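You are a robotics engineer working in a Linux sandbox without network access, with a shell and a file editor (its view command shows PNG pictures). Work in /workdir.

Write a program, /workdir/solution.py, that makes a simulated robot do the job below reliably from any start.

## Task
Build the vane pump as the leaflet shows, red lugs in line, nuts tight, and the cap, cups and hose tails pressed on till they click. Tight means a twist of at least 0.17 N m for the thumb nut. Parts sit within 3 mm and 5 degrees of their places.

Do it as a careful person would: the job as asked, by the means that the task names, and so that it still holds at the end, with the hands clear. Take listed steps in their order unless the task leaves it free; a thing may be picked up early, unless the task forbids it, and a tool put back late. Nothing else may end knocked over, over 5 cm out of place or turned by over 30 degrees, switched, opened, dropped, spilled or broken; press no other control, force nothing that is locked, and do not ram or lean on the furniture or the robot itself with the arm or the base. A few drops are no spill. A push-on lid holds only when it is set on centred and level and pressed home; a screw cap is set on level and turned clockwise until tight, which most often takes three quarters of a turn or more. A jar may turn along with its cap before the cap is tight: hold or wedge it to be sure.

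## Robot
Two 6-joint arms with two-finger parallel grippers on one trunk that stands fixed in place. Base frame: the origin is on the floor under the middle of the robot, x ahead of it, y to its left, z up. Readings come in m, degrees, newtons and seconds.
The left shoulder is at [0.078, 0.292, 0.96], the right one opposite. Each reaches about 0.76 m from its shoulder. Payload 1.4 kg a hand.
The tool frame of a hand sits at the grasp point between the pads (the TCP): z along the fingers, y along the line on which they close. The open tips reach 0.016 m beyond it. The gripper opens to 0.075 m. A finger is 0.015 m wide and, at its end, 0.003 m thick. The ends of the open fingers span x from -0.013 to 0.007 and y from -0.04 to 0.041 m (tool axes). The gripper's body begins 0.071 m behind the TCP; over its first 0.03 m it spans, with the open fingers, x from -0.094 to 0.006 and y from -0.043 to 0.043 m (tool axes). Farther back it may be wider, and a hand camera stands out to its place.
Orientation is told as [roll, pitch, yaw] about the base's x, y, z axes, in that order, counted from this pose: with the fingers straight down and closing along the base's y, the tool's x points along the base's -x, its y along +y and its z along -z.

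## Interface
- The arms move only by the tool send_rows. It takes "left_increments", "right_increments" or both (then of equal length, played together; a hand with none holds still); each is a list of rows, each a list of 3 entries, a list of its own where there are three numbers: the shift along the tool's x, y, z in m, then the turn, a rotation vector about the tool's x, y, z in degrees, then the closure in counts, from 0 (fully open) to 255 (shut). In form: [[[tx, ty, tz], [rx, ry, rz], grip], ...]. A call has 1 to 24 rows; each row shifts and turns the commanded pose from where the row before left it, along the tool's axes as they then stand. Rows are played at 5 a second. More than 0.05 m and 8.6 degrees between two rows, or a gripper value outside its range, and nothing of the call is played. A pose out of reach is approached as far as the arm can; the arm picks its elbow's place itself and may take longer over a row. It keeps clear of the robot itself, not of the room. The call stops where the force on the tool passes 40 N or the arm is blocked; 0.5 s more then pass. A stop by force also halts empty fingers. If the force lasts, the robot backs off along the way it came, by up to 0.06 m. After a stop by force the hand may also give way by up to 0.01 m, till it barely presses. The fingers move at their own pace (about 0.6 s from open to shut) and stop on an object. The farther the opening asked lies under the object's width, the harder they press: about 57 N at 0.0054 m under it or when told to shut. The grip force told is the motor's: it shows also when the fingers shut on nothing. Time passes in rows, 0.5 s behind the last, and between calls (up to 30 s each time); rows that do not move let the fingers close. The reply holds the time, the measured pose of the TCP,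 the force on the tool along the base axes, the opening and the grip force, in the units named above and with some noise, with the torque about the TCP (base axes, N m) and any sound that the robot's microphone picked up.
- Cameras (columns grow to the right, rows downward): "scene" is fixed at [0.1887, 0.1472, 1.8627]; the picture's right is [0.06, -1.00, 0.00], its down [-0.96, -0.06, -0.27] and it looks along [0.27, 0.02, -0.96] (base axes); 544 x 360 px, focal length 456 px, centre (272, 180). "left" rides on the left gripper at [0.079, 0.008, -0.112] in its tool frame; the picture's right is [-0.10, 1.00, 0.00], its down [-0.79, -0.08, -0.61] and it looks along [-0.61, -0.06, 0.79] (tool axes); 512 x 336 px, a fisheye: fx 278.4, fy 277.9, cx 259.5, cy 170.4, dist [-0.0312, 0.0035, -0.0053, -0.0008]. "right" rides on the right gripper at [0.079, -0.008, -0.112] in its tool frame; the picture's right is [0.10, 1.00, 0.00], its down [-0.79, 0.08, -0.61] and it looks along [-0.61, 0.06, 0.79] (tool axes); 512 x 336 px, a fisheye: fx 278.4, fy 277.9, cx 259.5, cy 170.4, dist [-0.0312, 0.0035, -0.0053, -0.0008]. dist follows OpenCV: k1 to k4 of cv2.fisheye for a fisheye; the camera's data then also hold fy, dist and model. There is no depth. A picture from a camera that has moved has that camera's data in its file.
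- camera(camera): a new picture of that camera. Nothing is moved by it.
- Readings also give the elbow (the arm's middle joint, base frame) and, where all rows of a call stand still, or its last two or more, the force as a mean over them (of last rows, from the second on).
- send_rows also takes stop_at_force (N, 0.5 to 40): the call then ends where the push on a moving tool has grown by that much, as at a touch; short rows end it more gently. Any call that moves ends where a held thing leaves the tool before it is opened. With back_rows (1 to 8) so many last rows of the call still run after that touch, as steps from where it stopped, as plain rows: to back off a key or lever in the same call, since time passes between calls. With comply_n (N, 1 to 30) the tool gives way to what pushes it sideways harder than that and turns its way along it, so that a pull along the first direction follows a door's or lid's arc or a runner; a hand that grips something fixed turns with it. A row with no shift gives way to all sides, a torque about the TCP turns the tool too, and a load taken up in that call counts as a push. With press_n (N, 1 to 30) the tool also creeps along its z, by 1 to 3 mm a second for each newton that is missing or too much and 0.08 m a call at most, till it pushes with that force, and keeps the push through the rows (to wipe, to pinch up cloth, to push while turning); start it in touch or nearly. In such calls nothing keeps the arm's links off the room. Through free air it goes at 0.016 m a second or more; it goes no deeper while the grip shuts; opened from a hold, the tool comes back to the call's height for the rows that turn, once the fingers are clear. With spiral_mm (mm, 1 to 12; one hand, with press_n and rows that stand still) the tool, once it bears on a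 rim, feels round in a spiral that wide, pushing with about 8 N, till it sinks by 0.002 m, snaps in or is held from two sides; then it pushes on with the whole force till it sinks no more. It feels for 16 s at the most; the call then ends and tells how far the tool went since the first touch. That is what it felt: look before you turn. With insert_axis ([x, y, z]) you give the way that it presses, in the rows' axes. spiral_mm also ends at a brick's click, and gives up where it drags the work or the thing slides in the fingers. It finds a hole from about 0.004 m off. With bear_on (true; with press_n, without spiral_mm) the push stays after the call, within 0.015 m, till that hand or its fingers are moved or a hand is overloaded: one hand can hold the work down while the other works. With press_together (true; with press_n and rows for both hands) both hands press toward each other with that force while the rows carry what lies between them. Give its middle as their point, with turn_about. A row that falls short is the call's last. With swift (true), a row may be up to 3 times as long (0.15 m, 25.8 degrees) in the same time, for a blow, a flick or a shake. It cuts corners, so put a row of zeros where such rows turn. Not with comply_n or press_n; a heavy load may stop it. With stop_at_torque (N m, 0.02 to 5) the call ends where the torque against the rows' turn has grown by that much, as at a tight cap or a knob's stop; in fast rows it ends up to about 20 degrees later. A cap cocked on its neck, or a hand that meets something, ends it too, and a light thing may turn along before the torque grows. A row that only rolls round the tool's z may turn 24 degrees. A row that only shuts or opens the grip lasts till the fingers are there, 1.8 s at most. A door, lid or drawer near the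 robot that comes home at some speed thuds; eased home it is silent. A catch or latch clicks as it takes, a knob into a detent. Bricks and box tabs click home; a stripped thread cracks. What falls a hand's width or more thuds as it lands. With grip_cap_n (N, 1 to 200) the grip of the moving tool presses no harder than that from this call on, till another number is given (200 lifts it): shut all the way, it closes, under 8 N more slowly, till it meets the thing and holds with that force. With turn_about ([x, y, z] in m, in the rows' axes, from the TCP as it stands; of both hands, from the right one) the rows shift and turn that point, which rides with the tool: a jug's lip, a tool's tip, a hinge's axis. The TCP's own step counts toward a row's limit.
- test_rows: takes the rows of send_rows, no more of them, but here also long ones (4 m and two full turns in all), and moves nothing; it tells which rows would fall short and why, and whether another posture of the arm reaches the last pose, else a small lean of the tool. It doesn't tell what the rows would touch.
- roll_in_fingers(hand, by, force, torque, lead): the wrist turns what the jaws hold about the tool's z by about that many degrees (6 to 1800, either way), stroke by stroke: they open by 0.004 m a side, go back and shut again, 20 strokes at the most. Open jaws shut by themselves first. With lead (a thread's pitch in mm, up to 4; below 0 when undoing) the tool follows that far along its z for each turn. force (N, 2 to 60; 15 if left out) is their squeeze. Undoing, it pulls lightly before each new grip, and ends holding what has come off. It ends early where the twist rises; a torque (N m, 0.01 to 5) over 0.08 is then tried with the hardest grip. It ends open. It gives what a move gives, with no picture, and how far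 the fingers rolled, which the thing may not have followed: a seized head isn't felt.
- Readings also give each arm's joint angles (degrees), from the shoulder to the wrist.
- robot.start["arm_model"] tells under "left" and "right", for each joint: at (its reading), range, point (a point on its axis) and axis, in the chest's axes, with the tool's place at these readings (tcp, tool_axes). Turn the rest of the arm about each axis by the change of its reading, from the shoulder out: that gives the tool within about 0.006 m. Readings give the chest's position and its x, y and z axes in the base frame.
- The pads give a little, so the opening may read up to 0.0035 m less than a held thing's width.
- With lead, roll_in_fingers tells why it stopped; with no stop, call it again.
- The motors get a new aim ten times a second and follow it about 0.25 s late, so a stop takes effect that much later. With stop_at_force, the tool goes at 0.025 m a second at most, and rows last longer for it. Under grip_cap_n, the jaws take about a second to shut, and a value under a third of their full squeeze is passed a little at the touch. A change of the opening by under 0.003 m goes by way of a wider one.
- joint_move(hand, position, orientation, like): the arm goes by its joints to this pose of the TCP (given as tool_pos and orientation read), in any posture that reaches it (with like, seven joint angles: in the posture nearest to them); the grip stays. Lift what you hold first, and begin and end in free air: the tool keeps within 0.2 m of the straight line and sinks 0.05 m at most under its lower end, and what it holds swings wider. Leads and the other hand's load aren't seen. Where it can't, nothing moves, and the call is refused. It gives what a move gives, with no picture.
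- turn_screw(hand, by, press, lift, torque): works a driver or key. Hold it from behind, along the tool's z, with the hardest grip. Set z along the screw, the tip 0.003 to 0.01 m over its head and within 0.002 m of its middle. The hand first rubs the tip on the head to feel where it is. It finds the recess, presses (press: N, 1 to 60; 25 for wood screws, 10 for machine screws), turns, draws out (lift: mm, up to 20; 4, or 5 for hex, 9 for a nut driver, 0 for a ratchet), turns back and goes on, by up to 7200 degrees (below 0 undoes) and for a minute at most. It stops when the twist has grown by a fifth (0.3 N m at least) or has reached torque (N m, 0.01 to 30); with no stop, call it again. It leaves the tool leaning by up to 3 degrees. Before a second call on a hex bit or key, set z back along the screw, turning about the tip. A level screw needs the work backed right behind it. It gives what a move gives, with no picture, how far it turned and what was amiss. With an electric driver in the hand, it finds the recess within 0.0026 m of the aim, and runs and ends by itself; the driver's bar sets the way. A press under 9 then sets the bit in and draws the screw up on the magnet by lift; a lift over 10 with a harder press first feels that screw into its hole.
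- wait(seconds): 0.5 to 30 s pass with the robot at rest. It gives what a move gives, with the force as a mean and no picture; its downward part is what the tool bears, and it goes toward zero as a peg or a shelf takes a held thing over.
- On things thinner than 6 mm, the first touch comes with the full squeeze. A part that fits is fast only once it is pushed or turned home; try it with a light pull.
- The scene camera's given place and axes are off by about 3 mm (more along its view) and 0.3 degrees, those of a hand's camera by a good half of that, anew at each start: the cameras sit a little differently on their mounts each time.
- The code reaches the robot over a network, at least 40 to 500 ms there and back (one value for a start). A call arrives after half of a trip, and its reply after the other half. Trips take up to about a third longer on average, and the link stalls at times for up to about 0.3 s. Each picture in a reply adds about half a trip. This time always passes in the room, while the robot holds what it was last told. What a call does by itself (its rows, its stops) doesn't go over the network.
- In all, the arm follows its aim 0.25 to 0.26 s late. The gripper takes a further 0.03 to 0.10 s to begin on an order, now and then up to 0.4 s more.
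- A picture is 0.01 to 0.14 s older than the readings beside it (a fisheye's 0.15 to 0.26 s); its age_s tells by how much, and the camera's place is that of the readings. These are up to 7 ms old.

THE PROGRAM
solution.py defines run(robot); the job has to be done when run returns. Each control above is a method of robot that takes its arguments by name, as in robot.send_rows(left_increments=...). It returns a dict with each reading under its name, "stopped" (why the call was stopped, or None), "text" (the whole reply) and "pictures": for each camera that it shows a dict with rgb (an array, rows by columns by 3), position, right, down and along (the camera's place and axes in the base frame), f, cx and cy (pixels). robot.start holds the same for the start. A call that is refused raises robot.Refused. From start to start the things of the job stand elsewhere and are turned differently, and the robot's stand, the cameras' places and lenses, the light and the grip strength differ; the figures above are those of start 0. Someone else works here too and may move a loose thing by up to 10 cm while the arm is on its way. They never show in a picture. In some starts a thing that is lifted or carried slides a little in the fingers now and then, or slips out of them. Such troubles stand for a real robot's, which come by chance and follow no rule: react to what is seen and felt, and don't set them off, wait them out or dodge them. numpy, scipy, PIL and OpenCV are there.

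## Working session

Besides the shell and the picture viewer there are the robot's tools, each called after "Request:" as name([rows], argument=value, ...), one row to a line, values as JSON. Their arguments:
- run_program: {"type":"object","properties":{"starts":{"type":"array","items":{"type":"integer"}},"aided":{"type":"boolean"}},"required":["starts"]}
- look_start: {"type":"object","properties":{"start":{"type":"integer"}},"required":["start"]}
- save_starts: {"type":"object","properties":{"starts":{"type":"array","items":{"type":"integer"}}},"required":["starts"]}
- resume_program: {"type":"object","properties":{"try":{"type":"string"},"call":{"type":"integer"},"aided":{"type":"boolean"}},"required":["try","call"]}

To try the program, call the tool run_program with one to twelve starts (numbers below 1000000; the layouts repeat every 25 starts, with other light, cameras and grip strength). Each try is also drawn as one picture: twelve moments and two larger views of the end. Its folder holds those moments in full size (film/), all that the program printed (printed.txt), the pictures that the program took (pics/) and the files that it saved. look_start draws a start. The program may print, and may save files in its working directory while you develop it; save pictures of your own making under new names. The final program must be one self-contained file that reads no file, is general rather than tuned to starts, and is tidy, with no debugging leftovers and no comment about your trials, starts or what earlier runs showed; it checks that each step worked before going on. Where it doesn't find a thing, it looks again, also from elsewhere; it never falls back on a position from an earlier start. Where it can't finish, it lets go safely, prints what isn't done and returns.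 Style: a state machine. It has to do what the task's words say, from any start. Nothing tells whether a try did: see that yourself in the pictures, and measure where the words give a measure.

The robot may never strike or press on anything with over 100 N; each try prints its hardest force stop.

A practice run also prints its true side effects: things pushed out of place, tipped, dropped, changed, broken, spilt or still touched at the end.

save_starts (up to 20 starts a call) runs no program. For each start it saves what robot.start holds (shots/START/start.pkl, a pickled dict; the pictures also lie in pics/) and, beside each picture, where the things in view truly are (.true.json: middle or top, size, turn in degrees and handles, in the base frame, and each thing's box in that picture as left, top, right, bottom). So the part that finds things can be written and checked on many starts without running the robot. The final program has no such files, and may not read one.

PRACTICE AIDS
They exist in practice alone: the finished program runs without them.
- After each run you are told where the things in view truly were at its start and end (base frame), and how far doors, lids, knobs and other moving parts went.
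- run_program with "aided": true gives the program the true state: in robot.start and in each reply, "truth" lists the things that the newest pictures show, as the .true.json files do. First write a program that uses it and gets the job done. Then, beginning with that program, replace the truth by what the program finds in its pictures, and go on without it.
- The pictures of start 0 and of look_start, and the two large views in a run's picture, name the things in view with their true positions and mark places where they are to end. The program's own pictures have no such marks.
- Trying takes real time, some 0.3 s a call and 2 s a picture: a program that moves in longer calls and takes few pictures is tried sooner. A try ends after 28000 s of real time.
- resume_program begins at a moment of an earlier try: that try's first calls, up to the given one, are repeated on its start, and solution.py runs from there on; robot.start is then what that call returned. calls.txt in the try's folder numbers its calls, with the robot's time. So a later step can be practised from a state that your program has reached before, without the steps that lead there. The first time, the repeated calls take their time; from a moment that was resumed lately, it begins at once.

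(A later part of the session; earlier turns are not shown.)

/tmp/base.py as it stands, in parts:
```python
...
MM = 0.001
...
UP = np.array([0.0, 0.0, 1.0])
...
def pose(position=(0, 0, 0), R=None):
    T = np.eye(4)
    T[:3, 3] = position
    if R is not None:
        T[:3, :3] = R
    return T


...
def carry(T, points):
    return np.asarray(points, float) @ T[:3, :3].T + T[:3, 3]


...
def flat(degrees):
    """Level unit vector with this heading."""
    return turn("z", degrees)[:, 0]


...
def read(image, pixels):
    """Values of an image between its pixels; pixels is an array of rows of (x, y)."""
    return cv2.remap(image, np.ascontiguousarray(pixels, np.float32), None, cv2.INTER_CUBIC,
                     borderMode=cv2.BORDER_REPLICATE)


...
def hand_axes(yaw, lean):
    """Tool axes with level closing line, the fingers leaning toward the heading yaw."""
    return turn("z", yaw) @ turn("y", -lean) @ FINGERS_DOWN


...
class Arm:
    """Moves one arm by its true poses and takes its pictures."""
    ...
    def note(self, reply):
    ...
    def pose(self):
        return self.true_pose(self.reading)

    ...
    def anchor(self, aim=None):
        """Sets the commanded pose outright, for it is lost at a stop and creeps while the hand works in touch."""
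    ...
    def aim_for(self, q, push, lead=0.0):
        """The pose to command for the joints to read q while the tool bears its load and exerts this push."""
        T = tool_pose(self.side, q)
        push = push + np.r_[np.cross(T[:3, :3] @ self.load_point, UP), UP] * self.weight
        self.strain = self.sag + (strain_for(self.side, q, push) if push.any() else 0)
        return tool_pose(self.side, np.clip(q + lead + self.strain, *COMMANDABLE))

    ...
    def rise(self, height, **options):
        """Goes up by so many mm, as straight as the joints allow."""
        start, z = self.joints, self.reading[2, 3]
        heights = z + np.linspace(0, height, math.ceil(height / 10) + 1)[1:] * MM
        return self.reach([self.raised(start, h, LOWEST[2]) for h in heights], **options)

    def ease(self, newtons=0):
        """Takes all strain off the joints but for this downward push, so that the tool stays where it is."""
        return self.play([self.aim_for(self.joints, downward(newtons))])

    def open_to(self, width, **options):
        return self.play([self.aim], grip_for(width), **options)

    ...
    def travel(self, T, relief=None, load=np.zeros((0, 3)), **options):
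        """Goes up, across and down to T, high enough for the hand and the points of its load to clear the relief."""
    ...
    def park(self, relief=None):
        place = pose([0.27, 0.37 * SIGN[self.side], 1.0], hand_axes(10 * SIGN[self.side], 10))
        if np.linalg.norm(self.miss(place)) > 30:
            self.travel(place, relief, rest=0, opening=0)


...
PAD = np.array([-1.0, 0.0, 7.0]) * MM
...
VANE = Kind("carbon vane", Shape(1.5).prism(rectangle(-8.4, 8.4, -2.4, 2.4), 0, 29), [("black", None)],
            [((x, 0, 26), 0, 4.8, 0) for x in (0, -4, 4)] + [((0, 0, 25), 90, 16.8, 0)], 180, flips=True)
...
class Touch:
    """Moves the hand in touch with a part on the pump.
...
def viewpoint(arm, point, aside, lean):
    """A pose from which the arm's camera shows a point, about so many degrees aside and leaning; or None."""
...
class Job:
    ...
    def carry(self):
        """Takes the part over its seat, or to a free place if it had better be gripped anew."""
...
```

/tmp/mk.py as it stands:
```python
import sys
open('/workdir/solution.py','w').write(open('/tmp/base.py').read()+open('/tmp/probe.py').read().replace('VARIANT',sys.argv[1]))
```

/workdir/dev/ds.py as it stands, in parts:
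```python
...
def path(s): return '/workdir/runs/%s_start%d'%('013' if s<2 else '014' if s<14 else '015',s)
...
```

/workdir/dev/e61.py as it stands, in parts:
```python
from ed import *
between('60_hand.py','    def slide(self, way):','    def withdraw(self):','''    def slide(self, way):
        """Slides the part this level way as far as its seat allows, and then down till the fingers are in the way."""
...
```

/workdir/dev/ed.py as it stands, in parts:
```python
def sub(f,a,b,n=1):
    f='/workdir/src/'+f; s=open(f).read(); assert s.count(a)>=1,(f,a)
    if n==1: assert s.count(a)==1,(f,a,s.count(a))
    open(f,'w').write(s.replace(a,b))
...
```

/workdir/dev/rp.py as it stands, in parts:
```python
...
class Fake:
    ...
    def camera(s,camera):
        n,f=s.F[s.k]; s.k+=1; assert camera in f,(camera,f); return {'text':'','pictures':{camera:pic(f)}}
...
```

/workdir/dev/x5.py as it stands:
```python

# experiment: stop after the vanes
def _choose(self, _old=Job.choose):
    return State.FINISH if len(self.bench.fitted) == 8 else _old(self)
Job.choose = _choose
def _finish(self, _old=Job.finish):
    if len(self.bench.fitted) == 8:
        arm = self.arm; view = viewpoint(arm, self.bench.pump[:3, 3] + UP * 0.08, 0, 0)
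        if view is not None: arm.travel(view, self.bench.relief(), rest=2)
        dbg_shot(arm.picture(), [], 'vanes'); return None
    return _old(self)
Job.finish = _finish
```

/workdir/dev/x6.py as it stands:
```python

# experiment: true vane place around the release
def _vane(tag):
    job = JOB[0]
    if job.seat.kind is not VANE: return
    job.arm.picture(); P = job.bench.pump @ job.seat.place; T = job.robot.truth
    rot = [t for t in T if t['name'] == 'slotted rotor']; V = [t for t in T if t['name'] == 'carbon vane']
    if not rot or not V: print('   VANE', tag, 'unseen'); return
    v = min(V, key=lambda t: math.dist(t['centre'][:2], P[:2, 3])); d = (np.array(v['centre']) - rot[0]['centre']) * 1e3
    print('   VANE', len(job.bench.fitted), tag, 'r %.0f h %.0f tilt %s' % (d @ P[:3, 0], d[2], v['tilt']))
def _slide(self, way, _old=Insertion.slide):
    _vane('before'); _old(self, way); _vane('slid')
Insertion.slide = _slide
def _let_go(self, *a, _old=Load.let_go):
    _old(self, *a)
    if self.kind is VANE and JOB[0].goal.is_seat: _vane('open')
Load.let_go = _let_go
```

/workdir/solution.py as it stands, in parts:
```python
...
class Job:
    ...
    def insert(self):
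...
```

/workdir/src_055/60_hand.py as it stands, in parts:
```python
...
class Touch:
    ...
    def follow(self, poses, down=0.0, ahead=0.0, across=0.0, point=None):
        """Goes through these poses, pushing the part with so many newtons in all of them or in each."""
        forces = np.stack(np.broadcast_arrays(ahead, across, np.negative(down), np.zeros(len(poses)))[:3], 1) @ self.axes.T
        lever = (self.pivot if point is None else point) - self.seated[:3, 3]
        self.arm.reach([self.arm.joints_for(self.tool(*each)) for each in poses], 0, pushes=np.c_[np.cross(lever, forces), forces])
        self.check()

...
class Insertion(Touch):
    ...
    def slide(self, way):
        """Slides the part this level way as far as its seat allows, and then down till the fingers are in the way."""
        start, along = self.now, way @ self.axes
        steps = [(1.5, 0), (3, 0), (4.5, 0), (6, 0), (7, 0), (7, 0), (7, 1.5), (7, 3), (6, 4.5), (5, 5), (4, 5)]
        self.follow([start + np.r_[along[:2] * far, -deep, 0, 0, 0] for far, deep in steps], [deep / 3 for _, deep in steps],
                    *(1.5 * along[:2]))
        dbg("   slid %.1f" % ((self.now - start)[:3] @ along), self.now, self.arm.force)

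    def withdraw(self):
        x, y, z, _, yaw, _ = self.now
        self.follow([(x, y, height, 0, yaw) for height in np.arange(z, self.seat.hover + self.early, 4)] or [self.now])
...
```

```bash
cd /workdir && cat > /tmp/probe.py <<'E'

def run(robot):
    left, right = Arm(robot, "left"), Arm(robot, "right")
    def show(tag):
        x = robot.camera(camera="left")
        for t in x.get("truth", []):
            if t["name"] in ("carbon vane",) and abs(t["centre"][1] + 0.055) < 0.04:
                print(tag, t["centre"], t["tilt"], t["yaw"], end=" ")
        right.note(robot.wait(seconds=0.5))
        print(tag, touch.now, right.force, right.width, right.squeeze)
    left.travel(pose([0.53, 0.09, 0.88], hand_axes(-75, 20)), rest=2, opening=75)
    right.grip = 255
    right.note(robot.wait(seconds=0.5))
    touch = Touch(right, right.pose, carry(right.pose, PAD) - UP * 26 * MM, flat(0))
    right.anchor(right.aim_for(right.joints, np.zeros(6)))
    show("here")
    VARIANT
    show("moved")
    right.ease(); right.open_to(12)
    show("opened")
E
python /tmp/mk.py 'touch.follow([(0, 0, 0, t) for t in (1, 2, 3, 4, 4, 4)], 0.5)'
```

```text
(no output)
```

Request:
resume_program(try="055_start204", call=179, aided=true)

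```text
start 204: the program ran to its end; ended at 336 s after 12 calls; force stops 0; side effects: none; picture: runs/061_start204/film.png
truly, at the start (base frame, m): slotted rotor middle [0.355, 0.185, 0.755], turned -174.0 degrees; cylinder ring middle [0.639, 0.183, 0.755], turned -111.0 degrees; end plate middle [0.668, 0.337, 0.75], turned 171.0 degrees; carbon vane middle [0.466, 0.271, 0.763], turned 17.0 degrees; carbon vane middle [0.475, 0.241, 0.763], turned 17.0 degrees; carbon vane middle [0.485, 0.21, 0.763], turned 17.0 degrees; carbon vane middle [0.494, 0.18, 0.763], turned 17.0 degrees; dowel pin middle [0.429, -0.139, 0.754], turned 84.0 degrees; ball bearing middle [0.35, -0.341, 0.744], turned 58.0 degrees; felt filter middle [0.62, -0.394, 0.753], turned -137.0 degrees; felt filter middle [0.703, -0.12, 0.753], turned -61.0 degrees; thumb nut middle [0.365, -0.273, 0.752], turned -146.0 degrees; thumb nut middle [0.402, -0.186, 0.752], turned -33.0 degrees; thumb nut middle [0.705, -0.347, 0.752], turned 47.0 degrees; blue hose tail middle [0.498, -0.474, 0.75], turned 5.0 degrees; red hose tail middle [0.455, -0.461, 0.761], turned -93.0 degrees
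truly, at the end (base frame, m): slotted rotor middle [0.547, -0.055, 0.807], turned 180.0 degrees; cylinder ring middle [0.547, -0.055, 0.807], turned -90.0 degrees; end plate middle [0.668, 0.337, 0.75], turned 171.0 degrees; carbon vane middle [0.484, 0.21, 0.763], turned 17.0 degrees; felt filter middle [0.62, -0.394, 0.753], turned -137.0 degrees; felt filter middle [0.703, -0.12, 0.753], turned -61.0 degrees; thumb nut middle [0.365, -0.273, 0.752], turned -146.0 degrees; thumb nut middle [0.402, -0.186, 0.752], turned -33.0 degrees; thumb nut middle [0.705, -0.347, 0.752], turned 47.0 degrees; blue hose tail middle [0.498, -0.474, 0.75], turned 5.0 degrees; red hose tail middle [0.455, -0.461, 0.761], turned -93.0 degrees; bearing cap middle [0.395, 0.007, 0.757], turned -143.0 degrees; filter cup middle [0.598, -0.258, 0.76], turned -33.0 degrees; filter cup middle [0.719, -0.43, 0.76], turned 146.0 degrees; vane pump base middle [0.547, -0.055, 0.794], turned -90.0 degrees; vane rack middle [0.479, 0.225, 0.748], turned -73.0 degrees
here [0.566, -0.055, 0.821] 1 0.0 here [ 0.8 -0.6  0.6  0.  -0.   0. ] [-2.4 -1.  -0.4] 3.8 32.5
moved [0.567, -0.055, 0.821] 3 0.0 moved [ 1.  -1.2 -0.4  3.9 -0.  -0.2] [-4.8 -2.3 -0.3] 3.8 32.7
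opened [ 1.6 -0.5  3.4  3.8 -0.  -0.4] [ 0.1 -0.   0. ] 11.9 0.0
```

```bash
cd /workdir && python - <<'E'
s=open('/tmp/probe.py').read()
s=s.replace('''    show("opened")
''','''    right.rise(60); right.park()
    left.travel(viewpoint(left, np.array([0.56, -0.055, 0.82]), 0, 0), rest=2)
    show("opened")
''')
open('/tmp/probe.py','w').write(s)
E
python /tmp/mk.py 'touch.follow([(0, 0, 0, t) for t in (1, 2, 3, 4, 4, 4)], 0.5)'
```

```text
(no output)
```

Request:
resume_program(try="055_start204", call=179, aided=true)

```text
start 204: the program ran to its end; ended at 348 s after 17 calls; force stops 0; side effects: none; picture: runs/062_start204/film.png
truly, at the start (base frame, m): slotted rotor middle [0.355, 0.185, 0.755], turned -174.0 degrees; cylinder ring middle [0.639, 0.183, 0.755], turned -111.0 degrees; end plate middle [0.668, 0.337, 0.75], turned 171.0 degrees; carbon vane middle [0.466, 0.271, 0.763], turned 17.0 degrees; carbon vane middle [0.475, 0.241, 0.763], turned 17.0 degrees; carbon vane middle [0.485, 0.21, 0.763], turned 17.0 degrees; carbon vane middle [0.494, 0.18, 0.763], turned 17.0 degrees; dowel pin middle [0.429, -0.139, 0.754], turned 84.0 degrees; ball bearing middle [0.35, -0.341, 0.744], turned 58.0 degrees; felt filter middle [0.62, -0.394, 0.753], turned -137.0 degrees; felt filter middle [0.703, -0.12, 0.753], turned -61.0 degrees; thumb nut middle [0.365, -0.273, 0.752], turned -146.0 degrees; thumb nut middle [0.402, -0.186, 0.752], turned -33.0 degrees; thumb nut middle [0.705, -0.347, 0.752], turned 47.0 degrees; blue hose tail middle [0.498, -0.474, 0.75], turned 5.0 degrees; red hose tail middle [0.455, -0.461, 0.761], turned -93.0 degrees
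truly, at the end (base frame, m): slotted rotor middle [0.547, -0.055, 0.807], turned 180.0 degrees; cylinder ring middle [0.547, -0.055, 0.807], turned -90.0 degrees; end plate middle [0.668, 0.337, 0.75], turned 171.0 degrees; carbon vane middle [0.465, 0.271, 0.763], turned 17.0 degrees; carbon vane middle [0.475, 0.241, 0.763], turned 17.0 degrees; carbon vane middle [0.484, 0.21, 0.763], turned 17.0 degrees; carbon vane middle [0.567, -0.055, 0.807], turned 0.0 degrees; ball bearing middle [0.35, -0.341, 0.744], turned 58.0 degrees; felt filter middle [0.62, -0.394, 0.753], turned -137.0 degrees; felt filter middle [0.703, -0.12, 0.753], turned -61.0 degrees; thumb nut middle [0.365, -0.273, 0.752], turned -146.0 degrees; thumb nut middle [0.402, -0.186, 0.752], turned -33.0 degrees; thumb nut middle [0.705, -0.347, 0.752], turned 47.0 degrees; blue hose tail middle [0.498, -0.474, 0.75], turned 5.0 degrees; red hose tail middle [0.455, -0.461, 0.761], turned -93.0 degrees; bearing cap middle [0.395, 0.007, 0.757], turned -143.0 degrees
here [0.566, -0.055, 0.822] 1 0.0 here [ 0.9 -0.3  1.1  0.  -0.   0. ] [-2.7 -1.2 -0.4] 3.8 32.5
moved [0.567, -0.055, 0.821] 2 0.0 moved [ 1.  -1.  -0.4  3.5 -0.1 -0.1] [-2.5 -1.1  0.1] 3.8 32.6
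opened [0.567, -0.055, 0.807] 0 0.0 opened [-305.6 -314.5  165.2   20.4  -11.1    0.7] [ 1.  -0.1  0.5] 0.0 12.4
```

```bash
cd /workdir && python /tmp/mk.py 'touch.follow([(0, 0, 0, t) for t in (0, -0.5, -1, -1, -1, -1)], 0.5, -1.5)'
```

```text
(no output)
```

Request:
resume_program(try="055_start204", call=179, aided=true)

```text
start 204: the program ran to its end; ended at 346 s after 17 calls; force stops 0; side effects: none; picture: runs/063_start204/film.png
truly, at the start (base frame, m): slotted rotor middle [0.355, 0.185, 0.755], turned -174.0 degrees; cylinder ring middle [0.639, 0.183, 0.755], turned -111.0 degrees; end plate middle [0.668, 0.337, 0.75], turned 171.0 degrees; carbon vane middle [0.466, 0.271, 0.763], turned 17.0 degrees; carbon vane middle [0.475, 0.241, 0.763], turned 17.0 degrees; carbon vane middle [0.485, 0.21, 0.763], turned 17.0 degrees; carbon vane middle [0.494, 0.18, 0.763], turned 17.0 degrees; dowel pin middle [0.429, -0.139, 0.754], turned 84.0 degrees; ball bearing middle [0.35, -0.341, 0.744], turned 58.0 degrees; felt filter middle [0.62, -0.394, 0.753], turned -137.0 degrees; felt filter middle [0.703, -0.12, 0.753], turned -61.0 degrees; thumb nut middle [0.365, -0.273, 0.752], turned -146.0 degrees; thumb nut middle [0.402, -0.186, 0.752], turned -33.0 degrees; thumb nut middle [0.705, -0.347, 0.752], turned 47.0 degrees; blue hose tail middle [0.498, -0.474, 0.75], turned 5.0 degrees; red hose tail middle [0.455, -0.461, 0.761], turned -93.0 degrees
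truly, at the end (base frame, m): slotted rotor middle [0.547, -0.055, 0.807], turned 180.0 degrees; cylinder ring middle [0.547, -0.055, 0.807], turned -90.0 degrees; end plate middle [0.668, 0.337, 0.75], turned 171.0 degrees; carbon vane middle [0.465, 0.271, 0.763], turned 17.0 degrees; carbon vane middle [0.475, 0.241, 0.763], turned 17.0 degrees; carbon vane middle [0.484, 0.21, 0.763], turned 17.0 degrees; carbon vane middle [0.569, -0.055, 0.807], turned 0.0 degrees; ball bearing middle [0.35, -0.341, 0.744], turned 58.0 degrees; felt filter middle [0.62, -0.394, 0.753], turned -137.0 degrees; felt filter middle [0.703, -0.12, 0.753], turned -61.0 degrees; thumb nut middle [0.365, -0.273, 0.752], turned -146.0 degrees; thumb nut middle [0.402, -0.186, 0.752], turned -33.0 degrees; thumb nut middle [0.705, -0.347, 0.752], turned 47.0 degrees; blue hose tail middle [0.498, -0.474, 0.75], turned 5.0 degrees; red hose tail middle [0.455, -0.461, 0.761], turned -93.0 degrees; bearing cap middle [0.395, 0.007, 0.757], turned -143.0 degrees
here [0.566, -0.055, 0.822] 1 0.0 here [ 0.9 -0.3  1.1  0.  -0.   0. ] [-2.7 -1.2 -0.4] 3.8 32.5
moved [0.566, -0.055, 0.82] 2 0.0 moved [-0.2  0.8 -0.3 -1.1 -0.1 -0.2] [5.5 1.9 0.4] 3.8 32.7
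opened [0.569, -0.055, 0.807] 0 0.0 opened [-306.1 -314.2  163.9   20.2  -11.2    0.7] [ 0.6 -0.4  0.7] 0.0 12.1
```

```bash
cd /workdir && python - <<'E'
import sys; sys.path.insert(0,'dev')
from ed import *
sub('60_hand.py','''        """Slides the part this level way as far as its seat allows, and then down till the fingers are in the way."""
        start, along = self.now, way @ self.axes
        steps = [(1.5, 0), (3, 0), (4.5, 0), (6, 0), (7, 0), (7, 0), (7, 1.5), (7, 3), (6, 4.5), (5, 5), (4, 5)]
        self.follow([start + np.r_[along[:2] * far, -deep, 0, 0, 0] for far, deep in steps], [deep / 3 for _, deep in steps],
                    *(1.5 * along[:2]))
''','''        """Slides the part this level way as far as its seat allows, and then down till the fingers are in the way.

        It ends leaning back, so that it does not glance off the seat's end as it drops."""
        start, (x, y, _) = self.now, way @ self.axes
        steps = [(1.5, 0), (3, 0), (4.5, 0), (6, 0), (7, 0), (7, 0), (7, 1.5), (7, 3), (6, 4.5), (5, 5), (4, 5)]
        leans = np.minimum(np.arange(1, 12), 4)
        self.follow([np.r_[start[:3] + [x * far, y * far, -deep], -x * lean, start[4], y * lean] for (far, deep), lean in zip(steps, leans)],
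                    [deep / 3 for _, deep in steps], 1.5 * x, 1.5 * y)
''')
sub('60_hand.py','''((self.now - start)[:3] @ along), self.now''','''((self.now - start)[:2] @ [x, y]), self.now''')
E
cat dev/vn.py; python dev/build.py && cat dev/x5.py dev/x6.py >> solution.py; grep -n "slid %" solution.py
```

```text
from shots import *
import collections
for d in sorted(glob.glob('/workdir/runs/%s_*'%sys.argv[1])):
    rot=None; V={}
    for f in sorted(glob.glob(d+'/s*.pkl')):
        s=pickle.load(open(f,'rb'))
        if not 4<=s['fitted']<=8: continue
        for t in s['truth']:
            if t['name']=='slotted rotor': rot=t
        for t in s['truth']:
            if t['name']=='carbon vane' and rot and t['tilt']<8:
                r=(np.array(t['centre'])-rot['centre'])*1e3
                if math.hypot(*r[:2])<32 and abs(r[2])<3: V[round(heading(r)/90)%4]=(math.hypot(*r[:2]),t['tilt'])
    print(d[-11:],'rotor yaw',rot and rot['yaw'],[('%d: %.1f/%d'%(k,*V[k])) for k in sorted(V)])
2705 lines
2066:        dbg("   slid %.1f" % ((self.now - start)[:2] @ [x, y]), self.now, self.arm.force)
```

Request:
run_program(starts=[204,229,230,232,235,238], aided=true)

```text
start 204: the program ran to its end; ended at 508 s after 293 calls; force stops 0; side effects: none; picture: runs/064_start204/film.png
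truly, at the start (base frame, m): slotted rotor middle [0.355, 0.185, 0.755], turned -174.0 degrees; cylinder ring middle [0.639, 0.183, 0.755], turned -111.0 degrees; end plate middle [0.668, 0.337, 0.75], turned 171.0 degrees; carbon vane middle [0.466, 0.271, 0.763], turned 17.0 degrees; carbon vane middle [0.475, 0.241, 0.763], turned 17.0 degrees; carbon vane middle [0.485, 0.21, 0.763], turned 17.0 degrees; carbon vane middle [0.494, 0.18, 0.763], turned 17.0 degrees; dowel pin middle [0.429, -0.139, 0.754], turned 84.0 degrees; ball bearing middle [0.35, -0.341, 0.744], turned 58.0 degrees; felt filter middle [0.62, -0.394, 0.753], turned -137.0 degrees; felt filter middle [0.703, -0.12, 0.753], turned -61.0 degrees; thumb nut middle [0.365, -0.273, 0.752], turned -146.0 degrees; thumb nut middle [0.402, -0.186, 0.752], turned -33.0 degrees; thumb nut middle [0.705, -0.347, 0.752], turned 47.0 degrees; blue hose tail middle [0.498, -0.474, 0.75], turned 5.0 degrees; red hose tail middle [0.455, -0.461, 0.761], turned -93.0 degrees
truly, at the end (base frame, m): slotted rotor middle [0.547, -0.055, 0.807], turned 179.0 degrees; cylinder ring middle [0.547, -0.055, 0.807], turned -90.0 degrees; end plate middle [0.668, 0.337, 0.75], turned 171.0 degrees; carbon vane middle [0.547, -0.035, 0.807], turned -91.0 degrees; carbon vane middle [0.526, -0.054, 0.807], turned 0.0 degrees; carbon vane middle [0.547, -0.076, 0.807], turned 89.0 degrees; carbon vane middle [0.567, -0.055, 0.807], turned 0.0 degrees; ball bearing middle [0.35, -0.341, 0.744], turned 58.0 degrees; felt filter middle [0.62, -0.394, 0.753], turned -137.0 degrees; felt filter middle [0.703, -0.12, 0.753], turned -61.0 degrees; thumb nut middle [0.365, -0.273, 0.752], turned -146.0 degrees; thumb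 nut middle [0.402, -0.186, 0.752], turned -33.0 degrees; thumb nut middle [0.705, -0.347, 0.752], turned 47.0 degrees; blue hose tail middle [0.498, -0.474, 0.75], turned 5.0 degrees; red hose tail middle [0.455, -0.461, 0.761], turned -93.0 degrees; bearing cap middle [0.395, 0.007, 0.757], turned -143.0 degrees
fitted 8 calls 293 real 833

start 229: the program ran to its end; ended at 526 s after 326 calls; force stops 0; side effects: none; picture: runs/064_start229/film.png
truly, at the start (base frame, m): slotted rotor middle [0.355, 0.185, 0.755], turned -174.0 degrees; cylinder ring middle [0.639, 0.183, 0.755], turned -111.0 degrees; end plate middle [0.668, 0.337, 0.75], turned 171.0 degrees; carbon vane middle [0.466, 0.271, 0.763], turned 17.0 degrees; carbon vane middle [0.475, 0.241, 0.763], turned 17.0 degrees; carbon vane middle [0.485, 0.21, 0.763], turned 17.0 degrees; carbon vane middle [0.494, 0.18, 0.763], turned 17.0 degrees; dowel pin middle [0.429, -0.139, 0.754], turned 84.0 degrees; ball bearing middle [0.35, -0.341, 0.744], turned 58.0 degrees; felt filter middle [0.62, -0.394, 0.753], turned -137.0 degrees; felt filter middle [0.703, -0.12, 0.753], turned -61.0 degrees; thumb nut middle [0.365, -0.273, 0.752], turned -146.0 degrees; thumb nut middle [0.402, -0.186, 0.752], turned -33.0 degrees; thumb nut middle [0.705, -0.347, 0.752], turned 47.0 degrees; blue hose tail middle [0.498, -0.474, 0.75], turned 5.0 degrees; red hose tail middle [0.455, -0.461, 0.761], turned -93.0 degrees
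truly, at the end (base frame, m): slotted rotor middle [0.547, -0.054, 0.807], turned 179.0 degrees; cylinder ring middle [0.547, -0.055, 0.807], turned -90.0 degrees; end plate middle [0.668, 0.337, 0.75], turned 171.0 degrees; carbon vane middle [0.547, -0.035, 0.807], turned -90.0 degrees; carbon vane middle [0.527, -0.054, 0.807], turned 0.0 degrees; carbon vane middle [0.546, -0.074, 0.807], turned 90.0 degrees; carbon vane middle [0.567, -0.055, 0.807], turned 0.0 degrees; ball bearing middle [0.35, -0.341, 0.744], turned 58.0 degrees; felt filter middle [0.62, -0.394, 0.753], turned -137.0 degrees; felt filter middle [0.703, -0.12, 0.753], turned -61.0 degrees; thumb nut middle [0.365, -0.273, 0.752], turned -146.0 degrees; thumb nut middle [0.402, -0.186, 0.752], turned -33.0 degrees; thumb nut middle [0.705, -0.347, 0.752], turned 47.0 degrees; blue hose tail middle [0.498, -0.474, 0.75], turned 5.0 degrees; red hose tail middle [0.455, -0.461, 0.761], turned -93.0 degrees; bearing cap middle [0.395, 0.007, 0.757], turned -143.0 degrees
fitted 8 calls 326 real 900

start 230: the program ran to its end; ended at 444 s after 264 calls; force stops 0; side effects: none; picture: runs/064_start230/film.png
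truly, at the start (base frame, m): slotted rotor middle [0.299, 0.064, 0.755], turned -105.0 degrees; cylinder ring middle [0.491, 0.142, 0.755], turned -99.0 degrees; end plate middle [0.595, 0.335, 0.75], turned -143.0 degrees; carbon vane middle [0.343, 0.32, 0.763], turned -22.0 degrees; carbon vane middle [0.331, 0.29, 0.763], turned -22.0 degrees; carbon vane middle [0.319, 0.26, 0.763], turned -22.0 degrees; carbon vane middle [0.307, 0.231, 0.763], turned -22.0 degrees; dowel pin middle [0.538, -0.015, 0.754], turned 62.0 degrees; ball bearing middle [0.271, -0.083, 0.744], turned -142.0 degrees; felt filter middle [0.703, -0.307, 0.753], turned -127.0 degrees; felt filter middle [0.463, -0.256, 0.753], turned 45.0 degrees; thumb nut middle [0.443, -0.453, 0.752], turned -176.0 degrees; thumb nut middle [0.587, -0.166, 0.752], turned 61.0 degrees; thumb nut middle [0.375, -0.379, 0.769], turned 37.0 degrees; blue hose tail middle [0.597, -0.25, 0.761], turned 99.0 degrees; red hose tail middle [0.536, -0.45, 0.761], turned 75.0 degrees
truly, at the end (base frame, m): slotted rotor middle [0.447, -0.055, 0.807], turned -91.0 degrees; cylinder ring middle [0.447, -0.054, 0.807], turned -90.0 degrees; end plate middle [0.595, 0.335, 0.75], turned -143.0 degrees; carbon vane middle [0.447, -0.035, 0.807], turned -90.0 degrees; carbon vane middle [0.467, -0.055, 0.807], turned 0.0 degrees; carbon vane middle [0.427, -0.055, 0.807], turned -1.0 degrees; carbon vane middle [0.446, -0.079, 0.807], turned -91.0 degrees; ball bearing middle [0.271, -0.083, 0.744], turned -142.0 degrees; felt filter middle [0.703, -0.307, 0.753], turned -127.0 degrees; felt filter middle [0.463, -0.256, 0.753], turned 45.0 degrees; thumb nut middle [0.587, -0.166, 0.752], turned 61.0 degrees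; blue hose tail middle [0.597, -0.25, 0.761], turned 99.0 degrees; red hose tail middle [0.536, -0.45, 0.761], turned 75.0 degrees; bearing cap middle [0.534, -0.239, 0.757], turned 71.0 degrees; filter cup middle [0.536, -0.322, 0.76], turned -48.0 degrees; filter cup middle [0.252, -0.18, 0.76], turned -128.0 degrees
fitted 8 calls 264 real 745

start 232: the program ran to its end; ended at 602 s after 319 calls; force stops 0; side effects: none; picture: runs/064_start232/film.png
truly, at the start (base frame, m): slotted rotor middle [0.413, 0.169, 0.755], turned 88.0 degrees; cylinder ring middle [0.573, 0.182, 0.755], turned 89.0 degrees; end plate middle [0.517, 0.352, 0.75], turned 126.0 degrees; carbon vane middle [0.389, 0.35, 0.763], turned -22.0 degrees; carbon vane middle [0.377, 0.32, 0.763], turned -22.0 degrees; carbon vane middle [0.365, 0.291, 0.763], turned -22.0 degrees; carbon vane middle [0.353, 0.261, 0.763], turned -22.0 degrees; dowel pin middle [0.65, -0.142, 0.754], turned -161.0 degrees; dowel pin middle [0.516, -0.278, 0.754], turned 31.0 degrees; ball bearing middle [0.613, -0.144, 0.744], turned 7.0 degrees; felt filter middle [0.355, -0.118, 0.753], turned -31.0 degrees; felt filter middle [0.657, -0.374, 0.753], turned -53.0 degrees; thumb nut middle [0.381, -0.033, 0.752], turned -33.0 degrees; thumb nut middle [0.354, 0.066, 0.752], turned 95.0 degrees; thumb nut middle [0.442, -0.211, 0.769], turned -167.0 degrees; blue hose tail middle [0.706, -0.331, 0.761], turned 69.0 degrees
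truly, at the end (base frame, m): slotted rotor middle [0.497, -0.005, 0.807], turned 89.0 degrees; cylinder ring middle [0.497, -0.004, 0.807], turned -90.0 degrees; end plate middle [0.517, 0.352, 0.75], turned 126.0 degrees; carbon vane middle [0.496, -0.026, 0.807], turned -89.0 degrees; carbon vane middle [0.477, -0.004, 0.807], turned 0.0 degrees; carbon vane middle [0.497, 0.015, 0.807], turned -91.0 degrees; carbon vane middle [0.518, -0.005, 0.807], turned 0.0 degrees; ball bearing middle [0.613, -0.144, 0.744], turned 7.0 degrees; felt filter middle [0.355, -0.118, 0.753], turned -31.0 degrees; felt filter middle [0.657, -0.374, 0.753], turned -53.0 degrees; thumb nut middle [0.381, -0.033, 0.752], turned -33.0 degrees; thumb nut middle [0.354, 0.066, 0.752], turned 95.0 degrees; thumb nut middle [0.442, -0.211, 0.769], turned -167.0 degrees; blue hose tail middle [0.706, -0.331, 0.761], turned 69.0 degrees; red hose tail middle [0.401, -0.424, 0.761], turned 0.0 degrees; bearing cap middle [0.327, -0.259, 0.757], turned -105.0 degrees
fitted 8 calls 319 real 997

start 235: the program ran to its end; ended at 401 s after 250 calls; force stops 0; side effects: none; picture: runs/064_start235/film.png
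truly, at the start (base frame, m): slotted rotor middle [0.262, 0.308, 0.755], turned -132.0 degrees; cylinder ring middle [0.534, 0.325, 0.755], turned -98.0 degrees; end plate middle [0.539, 0.486, 0.75], turned -34.0 degrees; carbon vane middle [0.393, 0.514, 0.763], turned -13.0 degrees; carbon vane middle [0.386, 0.483, 0.763], turned -13.0 degrees; carbon vane middle [0.379, 0.451, 0.763], turned -13.0 degrees; carbon vane middle [0.372, 0.42, 0.763], turned -13.0 degrees; dowel pin middle [0.225, 0.014, 0.754], turned 138.0 degrees; ball bearing middle [0.408, 0.332, 0.744], turned 178.0 degrees; felt filter middle [0.57, 0.015, 0.753], turned -25.0 degrees; felt filter middle [0.564, -0.062, 0.753], turned 85.0 degrees; thumb nut middle [0.483, -0.054, 0.752], turned 150.0 degrees; thumb nut middle [0.342, 0.084, 0.752], turned -41.0 degrees; thumb nut middle [0.277, -0.193, 0.752], turned 175.0 degrees; blue hose tail middle [0.571, -0.142, 0.761], turned 64.0 degrees; red hose tail middle [0.425, -0.309, 0.761], turned -8.0 degrees
truly, at the end (base frame, m): slotted rotor middle [0.447, 0.095, 0.807], turned 179.0 degrees; cylinder ring middle [0.447, 0.095, 0.807], turned -90.0 degrees; end plate middle [0.539, 0.486, 0.75], turned -34.0 degrees; carbon vane middle [0.447, 0.074, 0.807], turned -91.0 degrees; carbon vane middle [0.427, 0.095, 0.807], turned -1.0 degrees; carbon vane middle [0.447, 0.118, 0.807], turned -90.0 degrees; carbon vane middle [0.467, 0.095, 0.807], turned 0.0 degrees; ball bearing middle [0.408, 0.332, 0.744], turned 178.0 degrees; felt filter middle [0.57, 0.015, 0.753], turned -25.0 degrees; felt filter middle [0.564, -0.062, 0.753], turned 85.0 degrees; thumb nut middle [0.483, -0.054, 0.752], turned 150.0 degrees; thumb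 nut middle [0.342, 0.084, 0.752], turned -41.0 degrees; thumb nut middle [0.277, -0.193, 0.752], turned 175.0 degrees; blue hose tail middle [0.571, -0.142, 0.761], turned 64.0 degrees; red hose tail middle [0.425, -0.309, 0.761], turned -8.0 degrees; bearing cap middle [0.592, 0.088, 0.757], turned 7.0 degrees
fitted 8 calls 250 real 707

start 238: the program ran to its end; ended at 494 s after 257 calls; force stops 0; side effects: none; picture: runs/064_start238/film.png
truly, at the start (base frame, m): slotted rotor middle [0.302, 0.059, 0.755], turned 153.0 degrees; cylinder ring middle [0.475, 0.305, 0.755], turned -120.0 degrees; end plate middle [0.531, 0.451, 0.75], turned 94.0 degrees; carbon vane middle [0.271, 0.423, 0.763], turned -16.0 degrees; carbon vane middle [0.262, 0.392, 0.763], turned -16.0 degrees; carbon vane middle [0.254, 0.361, 0.763], turned -16.0 degrees; carbon vane middle [0.245, 0.331, 0.763], turned -16.0 degrees; dowel pin middle [0.341, -0.284, 0.754], turned -24.0 degrees; dowel pin middle [0.518, -0.151, 0.754], turned -95.0 degrees; ball bearing middle [0.238, -0.048, 0.744], turned -126.0 degrees; felt filter middle [0.576, 0.012, 0.753], turned 91.0 degrees; felt filter middle [0.549, -0.074, 0.753], turned 180.0 degrees; thumb nut middle [0.325, 0.134, 0.752], turned 124.0 degrees; thumb nut middle [0.614, -0.249, 0.752], turned -164.0 degrees; thumb nut middle [0.331, -0.062, 0.769], turned 94.0 degrees; blue hose tail middle [0.231, -0.122, 0.761], turned 19.0 degrees
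truly, at the end (base frame, m): slotted rotor middle [0.447, 0.095, 0.807], turned 179.0 degrees; cylinder ring middle [0.447, 0.095, 0.807], turned -90.0 degrees; end plate middle [0.531, 0.451, 0.75], turned 94.0 degrees; carbon vane middle [0.467, 0.095, 0.807], turned 0.0 degrees; carbon vane middle [0.446, 0.074, 0.807], turned -91.0 degrees; carbon vane middle [0.426, 0.095, 0.807], turned 0.0 degrees; carbon vane middle [0.447, 0.116, 0.807], turned -90.0 degrees; ball bearing middle [0.238, -0.048, 0.744], turned -126.0 degrees; felt filter middle [0.576, 0.012, 0.753], turned 91.0 degrees; felt filter middle [0.549, -0.074, 0.753], turned 180.0 degrees; thumb nut middle [0.325, 0.134, 0.752], turned 124.0 degrees; thumb nut middle [0.614, -0.249, 0.752], turned -164.0 degrees; thumb nut middle [0.331, -0.062, 0.769], turned 94.0 degrees; blue hose tail middle [0.231, -0.122, 0.761], turned 19.0 degrees; red hose tail middle [0.288, -0.238, 0.761], turned 123.0 degrees; bearing cap middle [0.578, 0.158, 0.757], turned -9.0 degrees
fitted 8 calls 257 real 815
```

```bash
cd /workdir && for d in runs/064_*; do echo == $d; grep -h "VANE\|slid \|release\|goal lift.*True" $d/log.txt | awk '/VANE 4 before/{f=1} f' | cut -c1-120; done
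```

```text
== runs/064_start204
   VANE 4 before r 19 h 16 tilt 1
   slid 0.8 [-0.4 -3.2 15.1 -1.5 -0.2 -2.6] [-5.6 -2.8  0.1]
   VANE 4 slid r 20 h 16 tilt 2
   VANE 4 open r 20 h 0 tilt 0
   goal lift 14.9 True [10.3 10.3] slide 0.8
   release [-3.7 -5.5 15.1  0.5  0.5 -1.4] h 15.6
   VANE 5 before r 23 h 14 tilt 1
   slid 6.3 [ 0.3 -0.6 13.9 -2.9  0.3  3.4] [-1.9  0.9  2.2]
   VANE 5 slid r 20 h 13 tilt 4
   VANE 5 open r 264 h -44 tilt 0
   goal lift 15.2 True [3.4 3.4] slide 1.1
   release [-2.9  3.4 14.7  0.6 -0.2  0.8] h 13.2
   VANE 6 before r 21 h 13 tilt 1
   slid 4.7 [ 1.1  0.5 15.4 -2.9 -0.4 -3. ] [ 0.5 -1.2  3.2]
   VANE 6 slid r 20 h 13 tilt 4
   VANE 6 open r 21 h 0 tilt 0
   goal lift 17.2 True [8.7 8.7] slide 0.1
   release [-1.   3.9 16.2  0.1 -0.1  1.1] h 17.1
   VANE 7 before r 22 h 16 tilt 1
   slid 5.9 [ 3.  -0.6 16.3 -2.5 -0.3 -3.5] [-1.  -1.2  1.6]
   VANE 7 slid r 20 h 16 tilt 5
   VANE 7 open r 21 h 0 tilt 0
== runs/064_start229
   VANE 4 before r 19 h 14 tilt 0
   slid 0.8 [ 0.7 -2.5 12.9 -1.4 -0.3 -2.6] [-1.4 -1.8  0.7]
   VANE 4 slid r 20 h 14 tilt 3
   VANE 4 open r 19 h 0 tilt 0
   goal lift 16.7 True [7.5 7.5] slide 0.3
   goal lift 16.4 True [9. 9.] slide 0.1
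   release [-3.  -4.6 13.8  0.8  0.7 -1.5] h 14.0
   VANE 5 before r 23 h 13 tilt 2
   slid 4.6 [-0.2 -0.9 13.2 -2.9  0.9  3.3] [-0.2  1.2  3.3]
   VANE 5 slid r 20 h 13 tilt 5
   VANE 5 open r 265 h -44 tilt 0
   goal lift 14.1 True [3.3 3.3] slide 0.3
   release [-2.6  4.5 17.4  0.5 -0.2  1.4] h 16.5
   VANE 6 before r 21 h 15 tilt 2
   slid 4.3 [ 0.8  1.6 14.  -2.3 -0.2 -3.2] [ 2.1 -2.   1.1]
   VANE 6 slid r 20 h 12 tilt 4
   VANE 6 open r 20 h 0 tilt 0
   goal lift 15.7 True [5.6 5.6] slide 0.1
   release [-1.8  4.5 15.2  0.3 -0.2  1.4] h 15.7
   VANE 7 before r 23 h 15 tilt 1
   slid 6.3 [ 1.9 -0.7 14.9 -2.7 -0.3 -3.5] [-0.3 -1.3  2.7]
   VANE 7 slid r 21 h 15 tilt 5
   VANE 7 open r 20 h 0 tilt 0
== runs/064_start230
   VANE 4 before r 19 h 16 tilt 1
   slid 0.5 [ 2.5  2.5 17.5 -1.4  0.3  2.6] [-4.7  5.8  2.3]
   VANE 4 slid r 20 h 16 tilt 2
   VANE 4 open r 20 h 0 tilt 0
   goal lift 16.1 True [4.1 4.1] slide 0.9
   release [-2.5 -3.3 15.2  0.5  0.2 -1.1] h 15.3
   VANE 5 before r 22 h 14 tilt 1
   slid 5.2 [ 1.1  0.4 16.4 -2.5  0.3  3.2] [ 3.2 -2.5  3.6]
   VANE 5 slid r 20 h 15 tilt 4
   VANE 5 open r 20 h 0 tilt 0
   goal lift 18.3 True [4.2 4.2] slide 0.7
   release [-0.9  2.5 21.5  0.2 -0.   0.8] h 20.5
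   VANE 6 before r 21 h 20 tilt 1
   slid 4.2 [ 2.3 -0.3 17.7 -2.1  0.1 -3.2] [ 2.3 -4.   1.3]
   VANE 6 slid r 20 h 15 tilt 4
   VANE 6 open r 20 h 0 tilt 0
   goal lift 14.2 True [3.7 3.7] slide 0.7
   release [-1.2  1.8 14.3 -0.3 -0.1  0.4] h 14.6
   VANE 7 before r 22 h 14 tilt 0
   slid 4.3 [ 1.2 -1.8 15.  -2.1 -0.  -3.2] [2.6 0.6 6. ]
   VANE 7 slid r 20 h 14 tilt 4
   VANE 7 open r 24 h 0 tilt 0
== runs/064_start232
   VANE 4 before r 19 h 14 tilt 1
   slid 0.9 [ 2.5  4.1 16.7 -1.5  0.3  2.8] [ 2.5 -0.2  1.4]
   VANE 4 slid r 20 h 14 tilt 3
   VANE 4 open r 21 h 0 tilt 0
   goal lift 16.8 True [4.6 4.6] slide 1.0
   release [-4.1 -5.  15.8  0.4 -0.  -0.6] h 13.6
   VANE 5 before r 21 h 12 tilt 1
   slid 5.5 [-0.  -1.2 16.2 -2.9  0.1  3.3] [0.8 0.7 4.5]
   VANE 5 slid r 20 h 13 tilt 4
   VANE 5 open r 20 h 0 tilt 0
   goal lift 16.1 True [2.5 2.5] slide 0.9
   release [-2.7  2.9 16.7 -0.  -0.1  0.3] h 12.5
   VANE 6 before r 21 h 11 tilt 1
   slid 3.9 [ 0.3  0.2 17.4 -2.  -0.  -3.2] [-0.2 -2.5  5. ]
   VANE 6 slid r 20 h 12 tilt 2
   VANE 6 open r 20 h 0 tilt 0
   goal lift 19.8 True [7.6 7.6] slide 1.3
   release [ 3.2 -2.  19.1 -0.9 -0.2 -0.6] h 17.8
   VANE 7 before r 19 h 16 tilt 1
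   slid 2.9 [ 3.2 -5.6 16.4 -1.3 -0.4 -3. ] [-2.1  0.4  1.1]
   VANE 7 slid r 21 h 13 tilt 3
   VANE 7 open r 21 h 0 tilt 0
== runs/064_start235
   VANE 4 before r 19 h 14 tilt 1
   slid 1.4 [ 1.2  1.3 13.  -1.8 -0.3  2.9] [-2.2  1.3  1.5]
   VANE 4 slid r 20 h 14 tilt 3
   VANE 4 open r 19 h 0 tilt 0
   goal lift 12.3 True [3.6 3.6] slide 1.3
   release [-1.  -2.2 11.6  0.3 -0.1 -0.4] h 12.3
   VANE 5 before r 21 h 11 tilt 1
   slid 4.0 [ 1.3  1.  11.7 -1.7 -0.1  2.7] [0.7 0.  7.2]
   VANE 5 slid r 20 h 11 tilt 3
   VANE 5 open r 23 h 0 tilt 0
   goal lift 16.6 True [2.4 2.4] slide 0.4
   release [-0.8  1.2 20.6  0.3 -0.2  0.1] h 22.0
   VANE 6 before r 21 h 21 tilt 1
   slid 3.1 [ 1.4 -1.  15.9 -2.1 -0.1 -3.4] [ 0.4 -0.9  1.2]
   VANE 6 slid r 20 h 16 tilt 4
   VANE 6 open r 20 h 0 tilt 0
   goal lift 12.2 True [3.5 3.5] slide 0.4
   release [ 1.9 -1.6 11.9  0.3 -0.3 -0.3] h 13.9
   VANE 7 before r 20 h 12 tilt 1
   slid 2.2 [ 2.1 -4.2 12.1 -1.5 -0.3 -3. ] [-1.  -0.4  3.2]
   VANE 7 slid r 20 h 12 tilt 4
   VANE 7 open r 21 h 0 tilt 0
== runs/064_start238
   VANE 4 before r 21 h 12 tilt 1
   slid 3.5 [ 2.9  0.6 12.4 -2.3 -0.2  3. ] [-5.8  2.2  2.4]
   VANE 4 slid r 20 h 12 tilt 3
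   VANE 4 open r 20 h 0 tilt 0
   goal lift 17.8 True [4.4 4.4] slide 0.6
   release [ 0.  -1.  20.7 -0.2  0.1 -0.6] h 22.4
   VANE 5 before r 20 h 21 tilt 1
   slid 2.4 [ 1.   1.2 17.1 -2.1  0.2  2.9] [0.  1.3 3.7]
   VANE 5 slid r 21 h 18 tilt 3
   VANE 5 open r 21 h 0 tilt 0
   goal lift 17.2 True [4. 4.] slide 0.2
   release [ 0.2  1.8 16.8 -0.4 -0.2 -0.1] h 18.0
   VANE 6 before r 22 h 17 tilt 0
   slid 3.2 [ 2.4 -0.6 15.9 -2.1 -0.2 -3.2] [ 1.8 -1.2  2.2]
   VANE 6 slid r 21 h 16 tilt 4
   VANE 6 open r 21 h 0 tilt 0
   goal lift 19.8 True [3.1 3.1] slide 0.1
   release [ 0.9  0.  14.3 -0.5 -0.2 -0.1] h 15.6
   VANE 7 before r 19 h 14 tilt 1
   slid 2.3 [ 1.8 -2.2 12.1 -1.8  0.1 -2.8] [-3.1  1.9  2.2]
   VANE 7 slid r 19 h 12 tilt 2
   VANE 7 open r 21 h 0 tilt 0
```

```bash
cd /workdir && ls runs | sed 's/_start.*//' | uniq -c | tail -22 | tr '\n' ';'; echo; grep -l "   slid " runs/*/log.txt | sed 's/_start.*//' | uniq -c; for d in runs/05[0-3]_*; do n=$(grep -c "VANE " $d/log.txt); [ $n -gt 0 ] && echo "== $d $(grep -h 'VANE ' $d/log.txt | sed 's/   VANE//; s/ tilt /t/; s/ h /h/; s/ r / /' | tr '\n' '|')"; done
```

```text
      1 043;      1 044;     12 045;      1 046;      3 047;     12 048;     12 049;      4 050;     12 051;     12 052;      8 053;     12 054;     12 055;      1 056;      1 057;      1 058;      1 059;      1 060;      1 061;      1 062;      1 063;      6 064;
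     12 runs/052
      8 runs/053
     12 runs/054
      1 runs/057
      6 runs/064
== runs/053_start35  4 before 19h18t0| 4 slid 19h14t1| 4 open 19h0t0| 5 before 22h13t1| 5 slid 20h12t1| 5 open 19h0t0| 6 before 21h21t1| 6 slid 19h14t1| 6 open 20h0t0| 7 before 19h18t1| 7 slid 19h14t0| 7 open 20h0t0|
== runs/053_start37  4 before 19h13t1| 4 slid 19h13t2| 4 open 19h0t0| 5 before 23h12t1| 5 slid 21h13t1| 5 open 22h0t0| 6 before 22h13t1| 6 slid 19h13t1| 6 open 19h0t0| 7 before 20h12t1| 7 slid 19h12t1| 7 open 19h0t0|
== runs/053_start43  4 before 19h15t1| 4 slid 19h15t0| 4 open 19h0t0| 5 before 21h18t0| 5 slid 19h14t1| 5 open 19h0t0| 6 before 21h21t1| 6 slid 19h15t2| 6 open 20h0t0| 7 before 19h17t1| 7 slid 19h17t1| 7 open 20h0t0|
== runs/053_start46  4 before 20h13t1| 4 slid 19h12t1| 4 open 19h0t0| 5 before 22h13t1| 5 slid 20h13t1| 5 open 21h0t0| 6 before 21h12t1| 6 slid 21h13t1| 6 open 21h0t0| 7 before 19h14t0| 7 slid 19h13t1| 7 open 19h0t0|
== runs/053_start47  4 before 19h14t1| 4 slid 19h14t0| 4 open 19h0t0| 5 before 21h13t1| 5 slid 19h13t1| 5 open 19h0t0| 6 before 21h13t1| 6 slid 19h13t2| 6 open 20h0t0| 7 before 19h13t0| 7 slid 19h13t0| 7 open 19h0t0|
== runs/053_start50  4 before 20h14t2| 4 slid 20h14t1| 4 open 20h0t0| 5 before 20h14t1| 5 slid 19h14t1| 5 open 20h0t0| 6 before 21h11t0| 6 slid 19h12t1| 6 open 20h0t0| 7 before 19h13t1| 7 slid 19h13t0| 7 open 19h0t0|
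== runs/053_start53  4 before 19h14t0| 4 slid 19h10t0| 4 open 19h0t0| 5 before 24h14t0| 5 slid 19h16t0| 5 open 20h0t0| 6 before 21h18t1| 6 slid 19h16t1| 6 open 21h0t0| 7 before 19h15t1| 7 slid 19h15t1| 7 open 19h0t0|
== runs/053_start64  4 before 19h15t1| 4 slid 19h15t1| 4 open 20h0t0| 5 before 23h16t1| 5 slid 19h14t1| 5 open 19h0t0| 6 before 21h18t1| 6 slid 19h14t2| 6 open 20h0t0| 7 before 19h15t0| 7 slid 19h15t1| 7 open 20h0t0|
```

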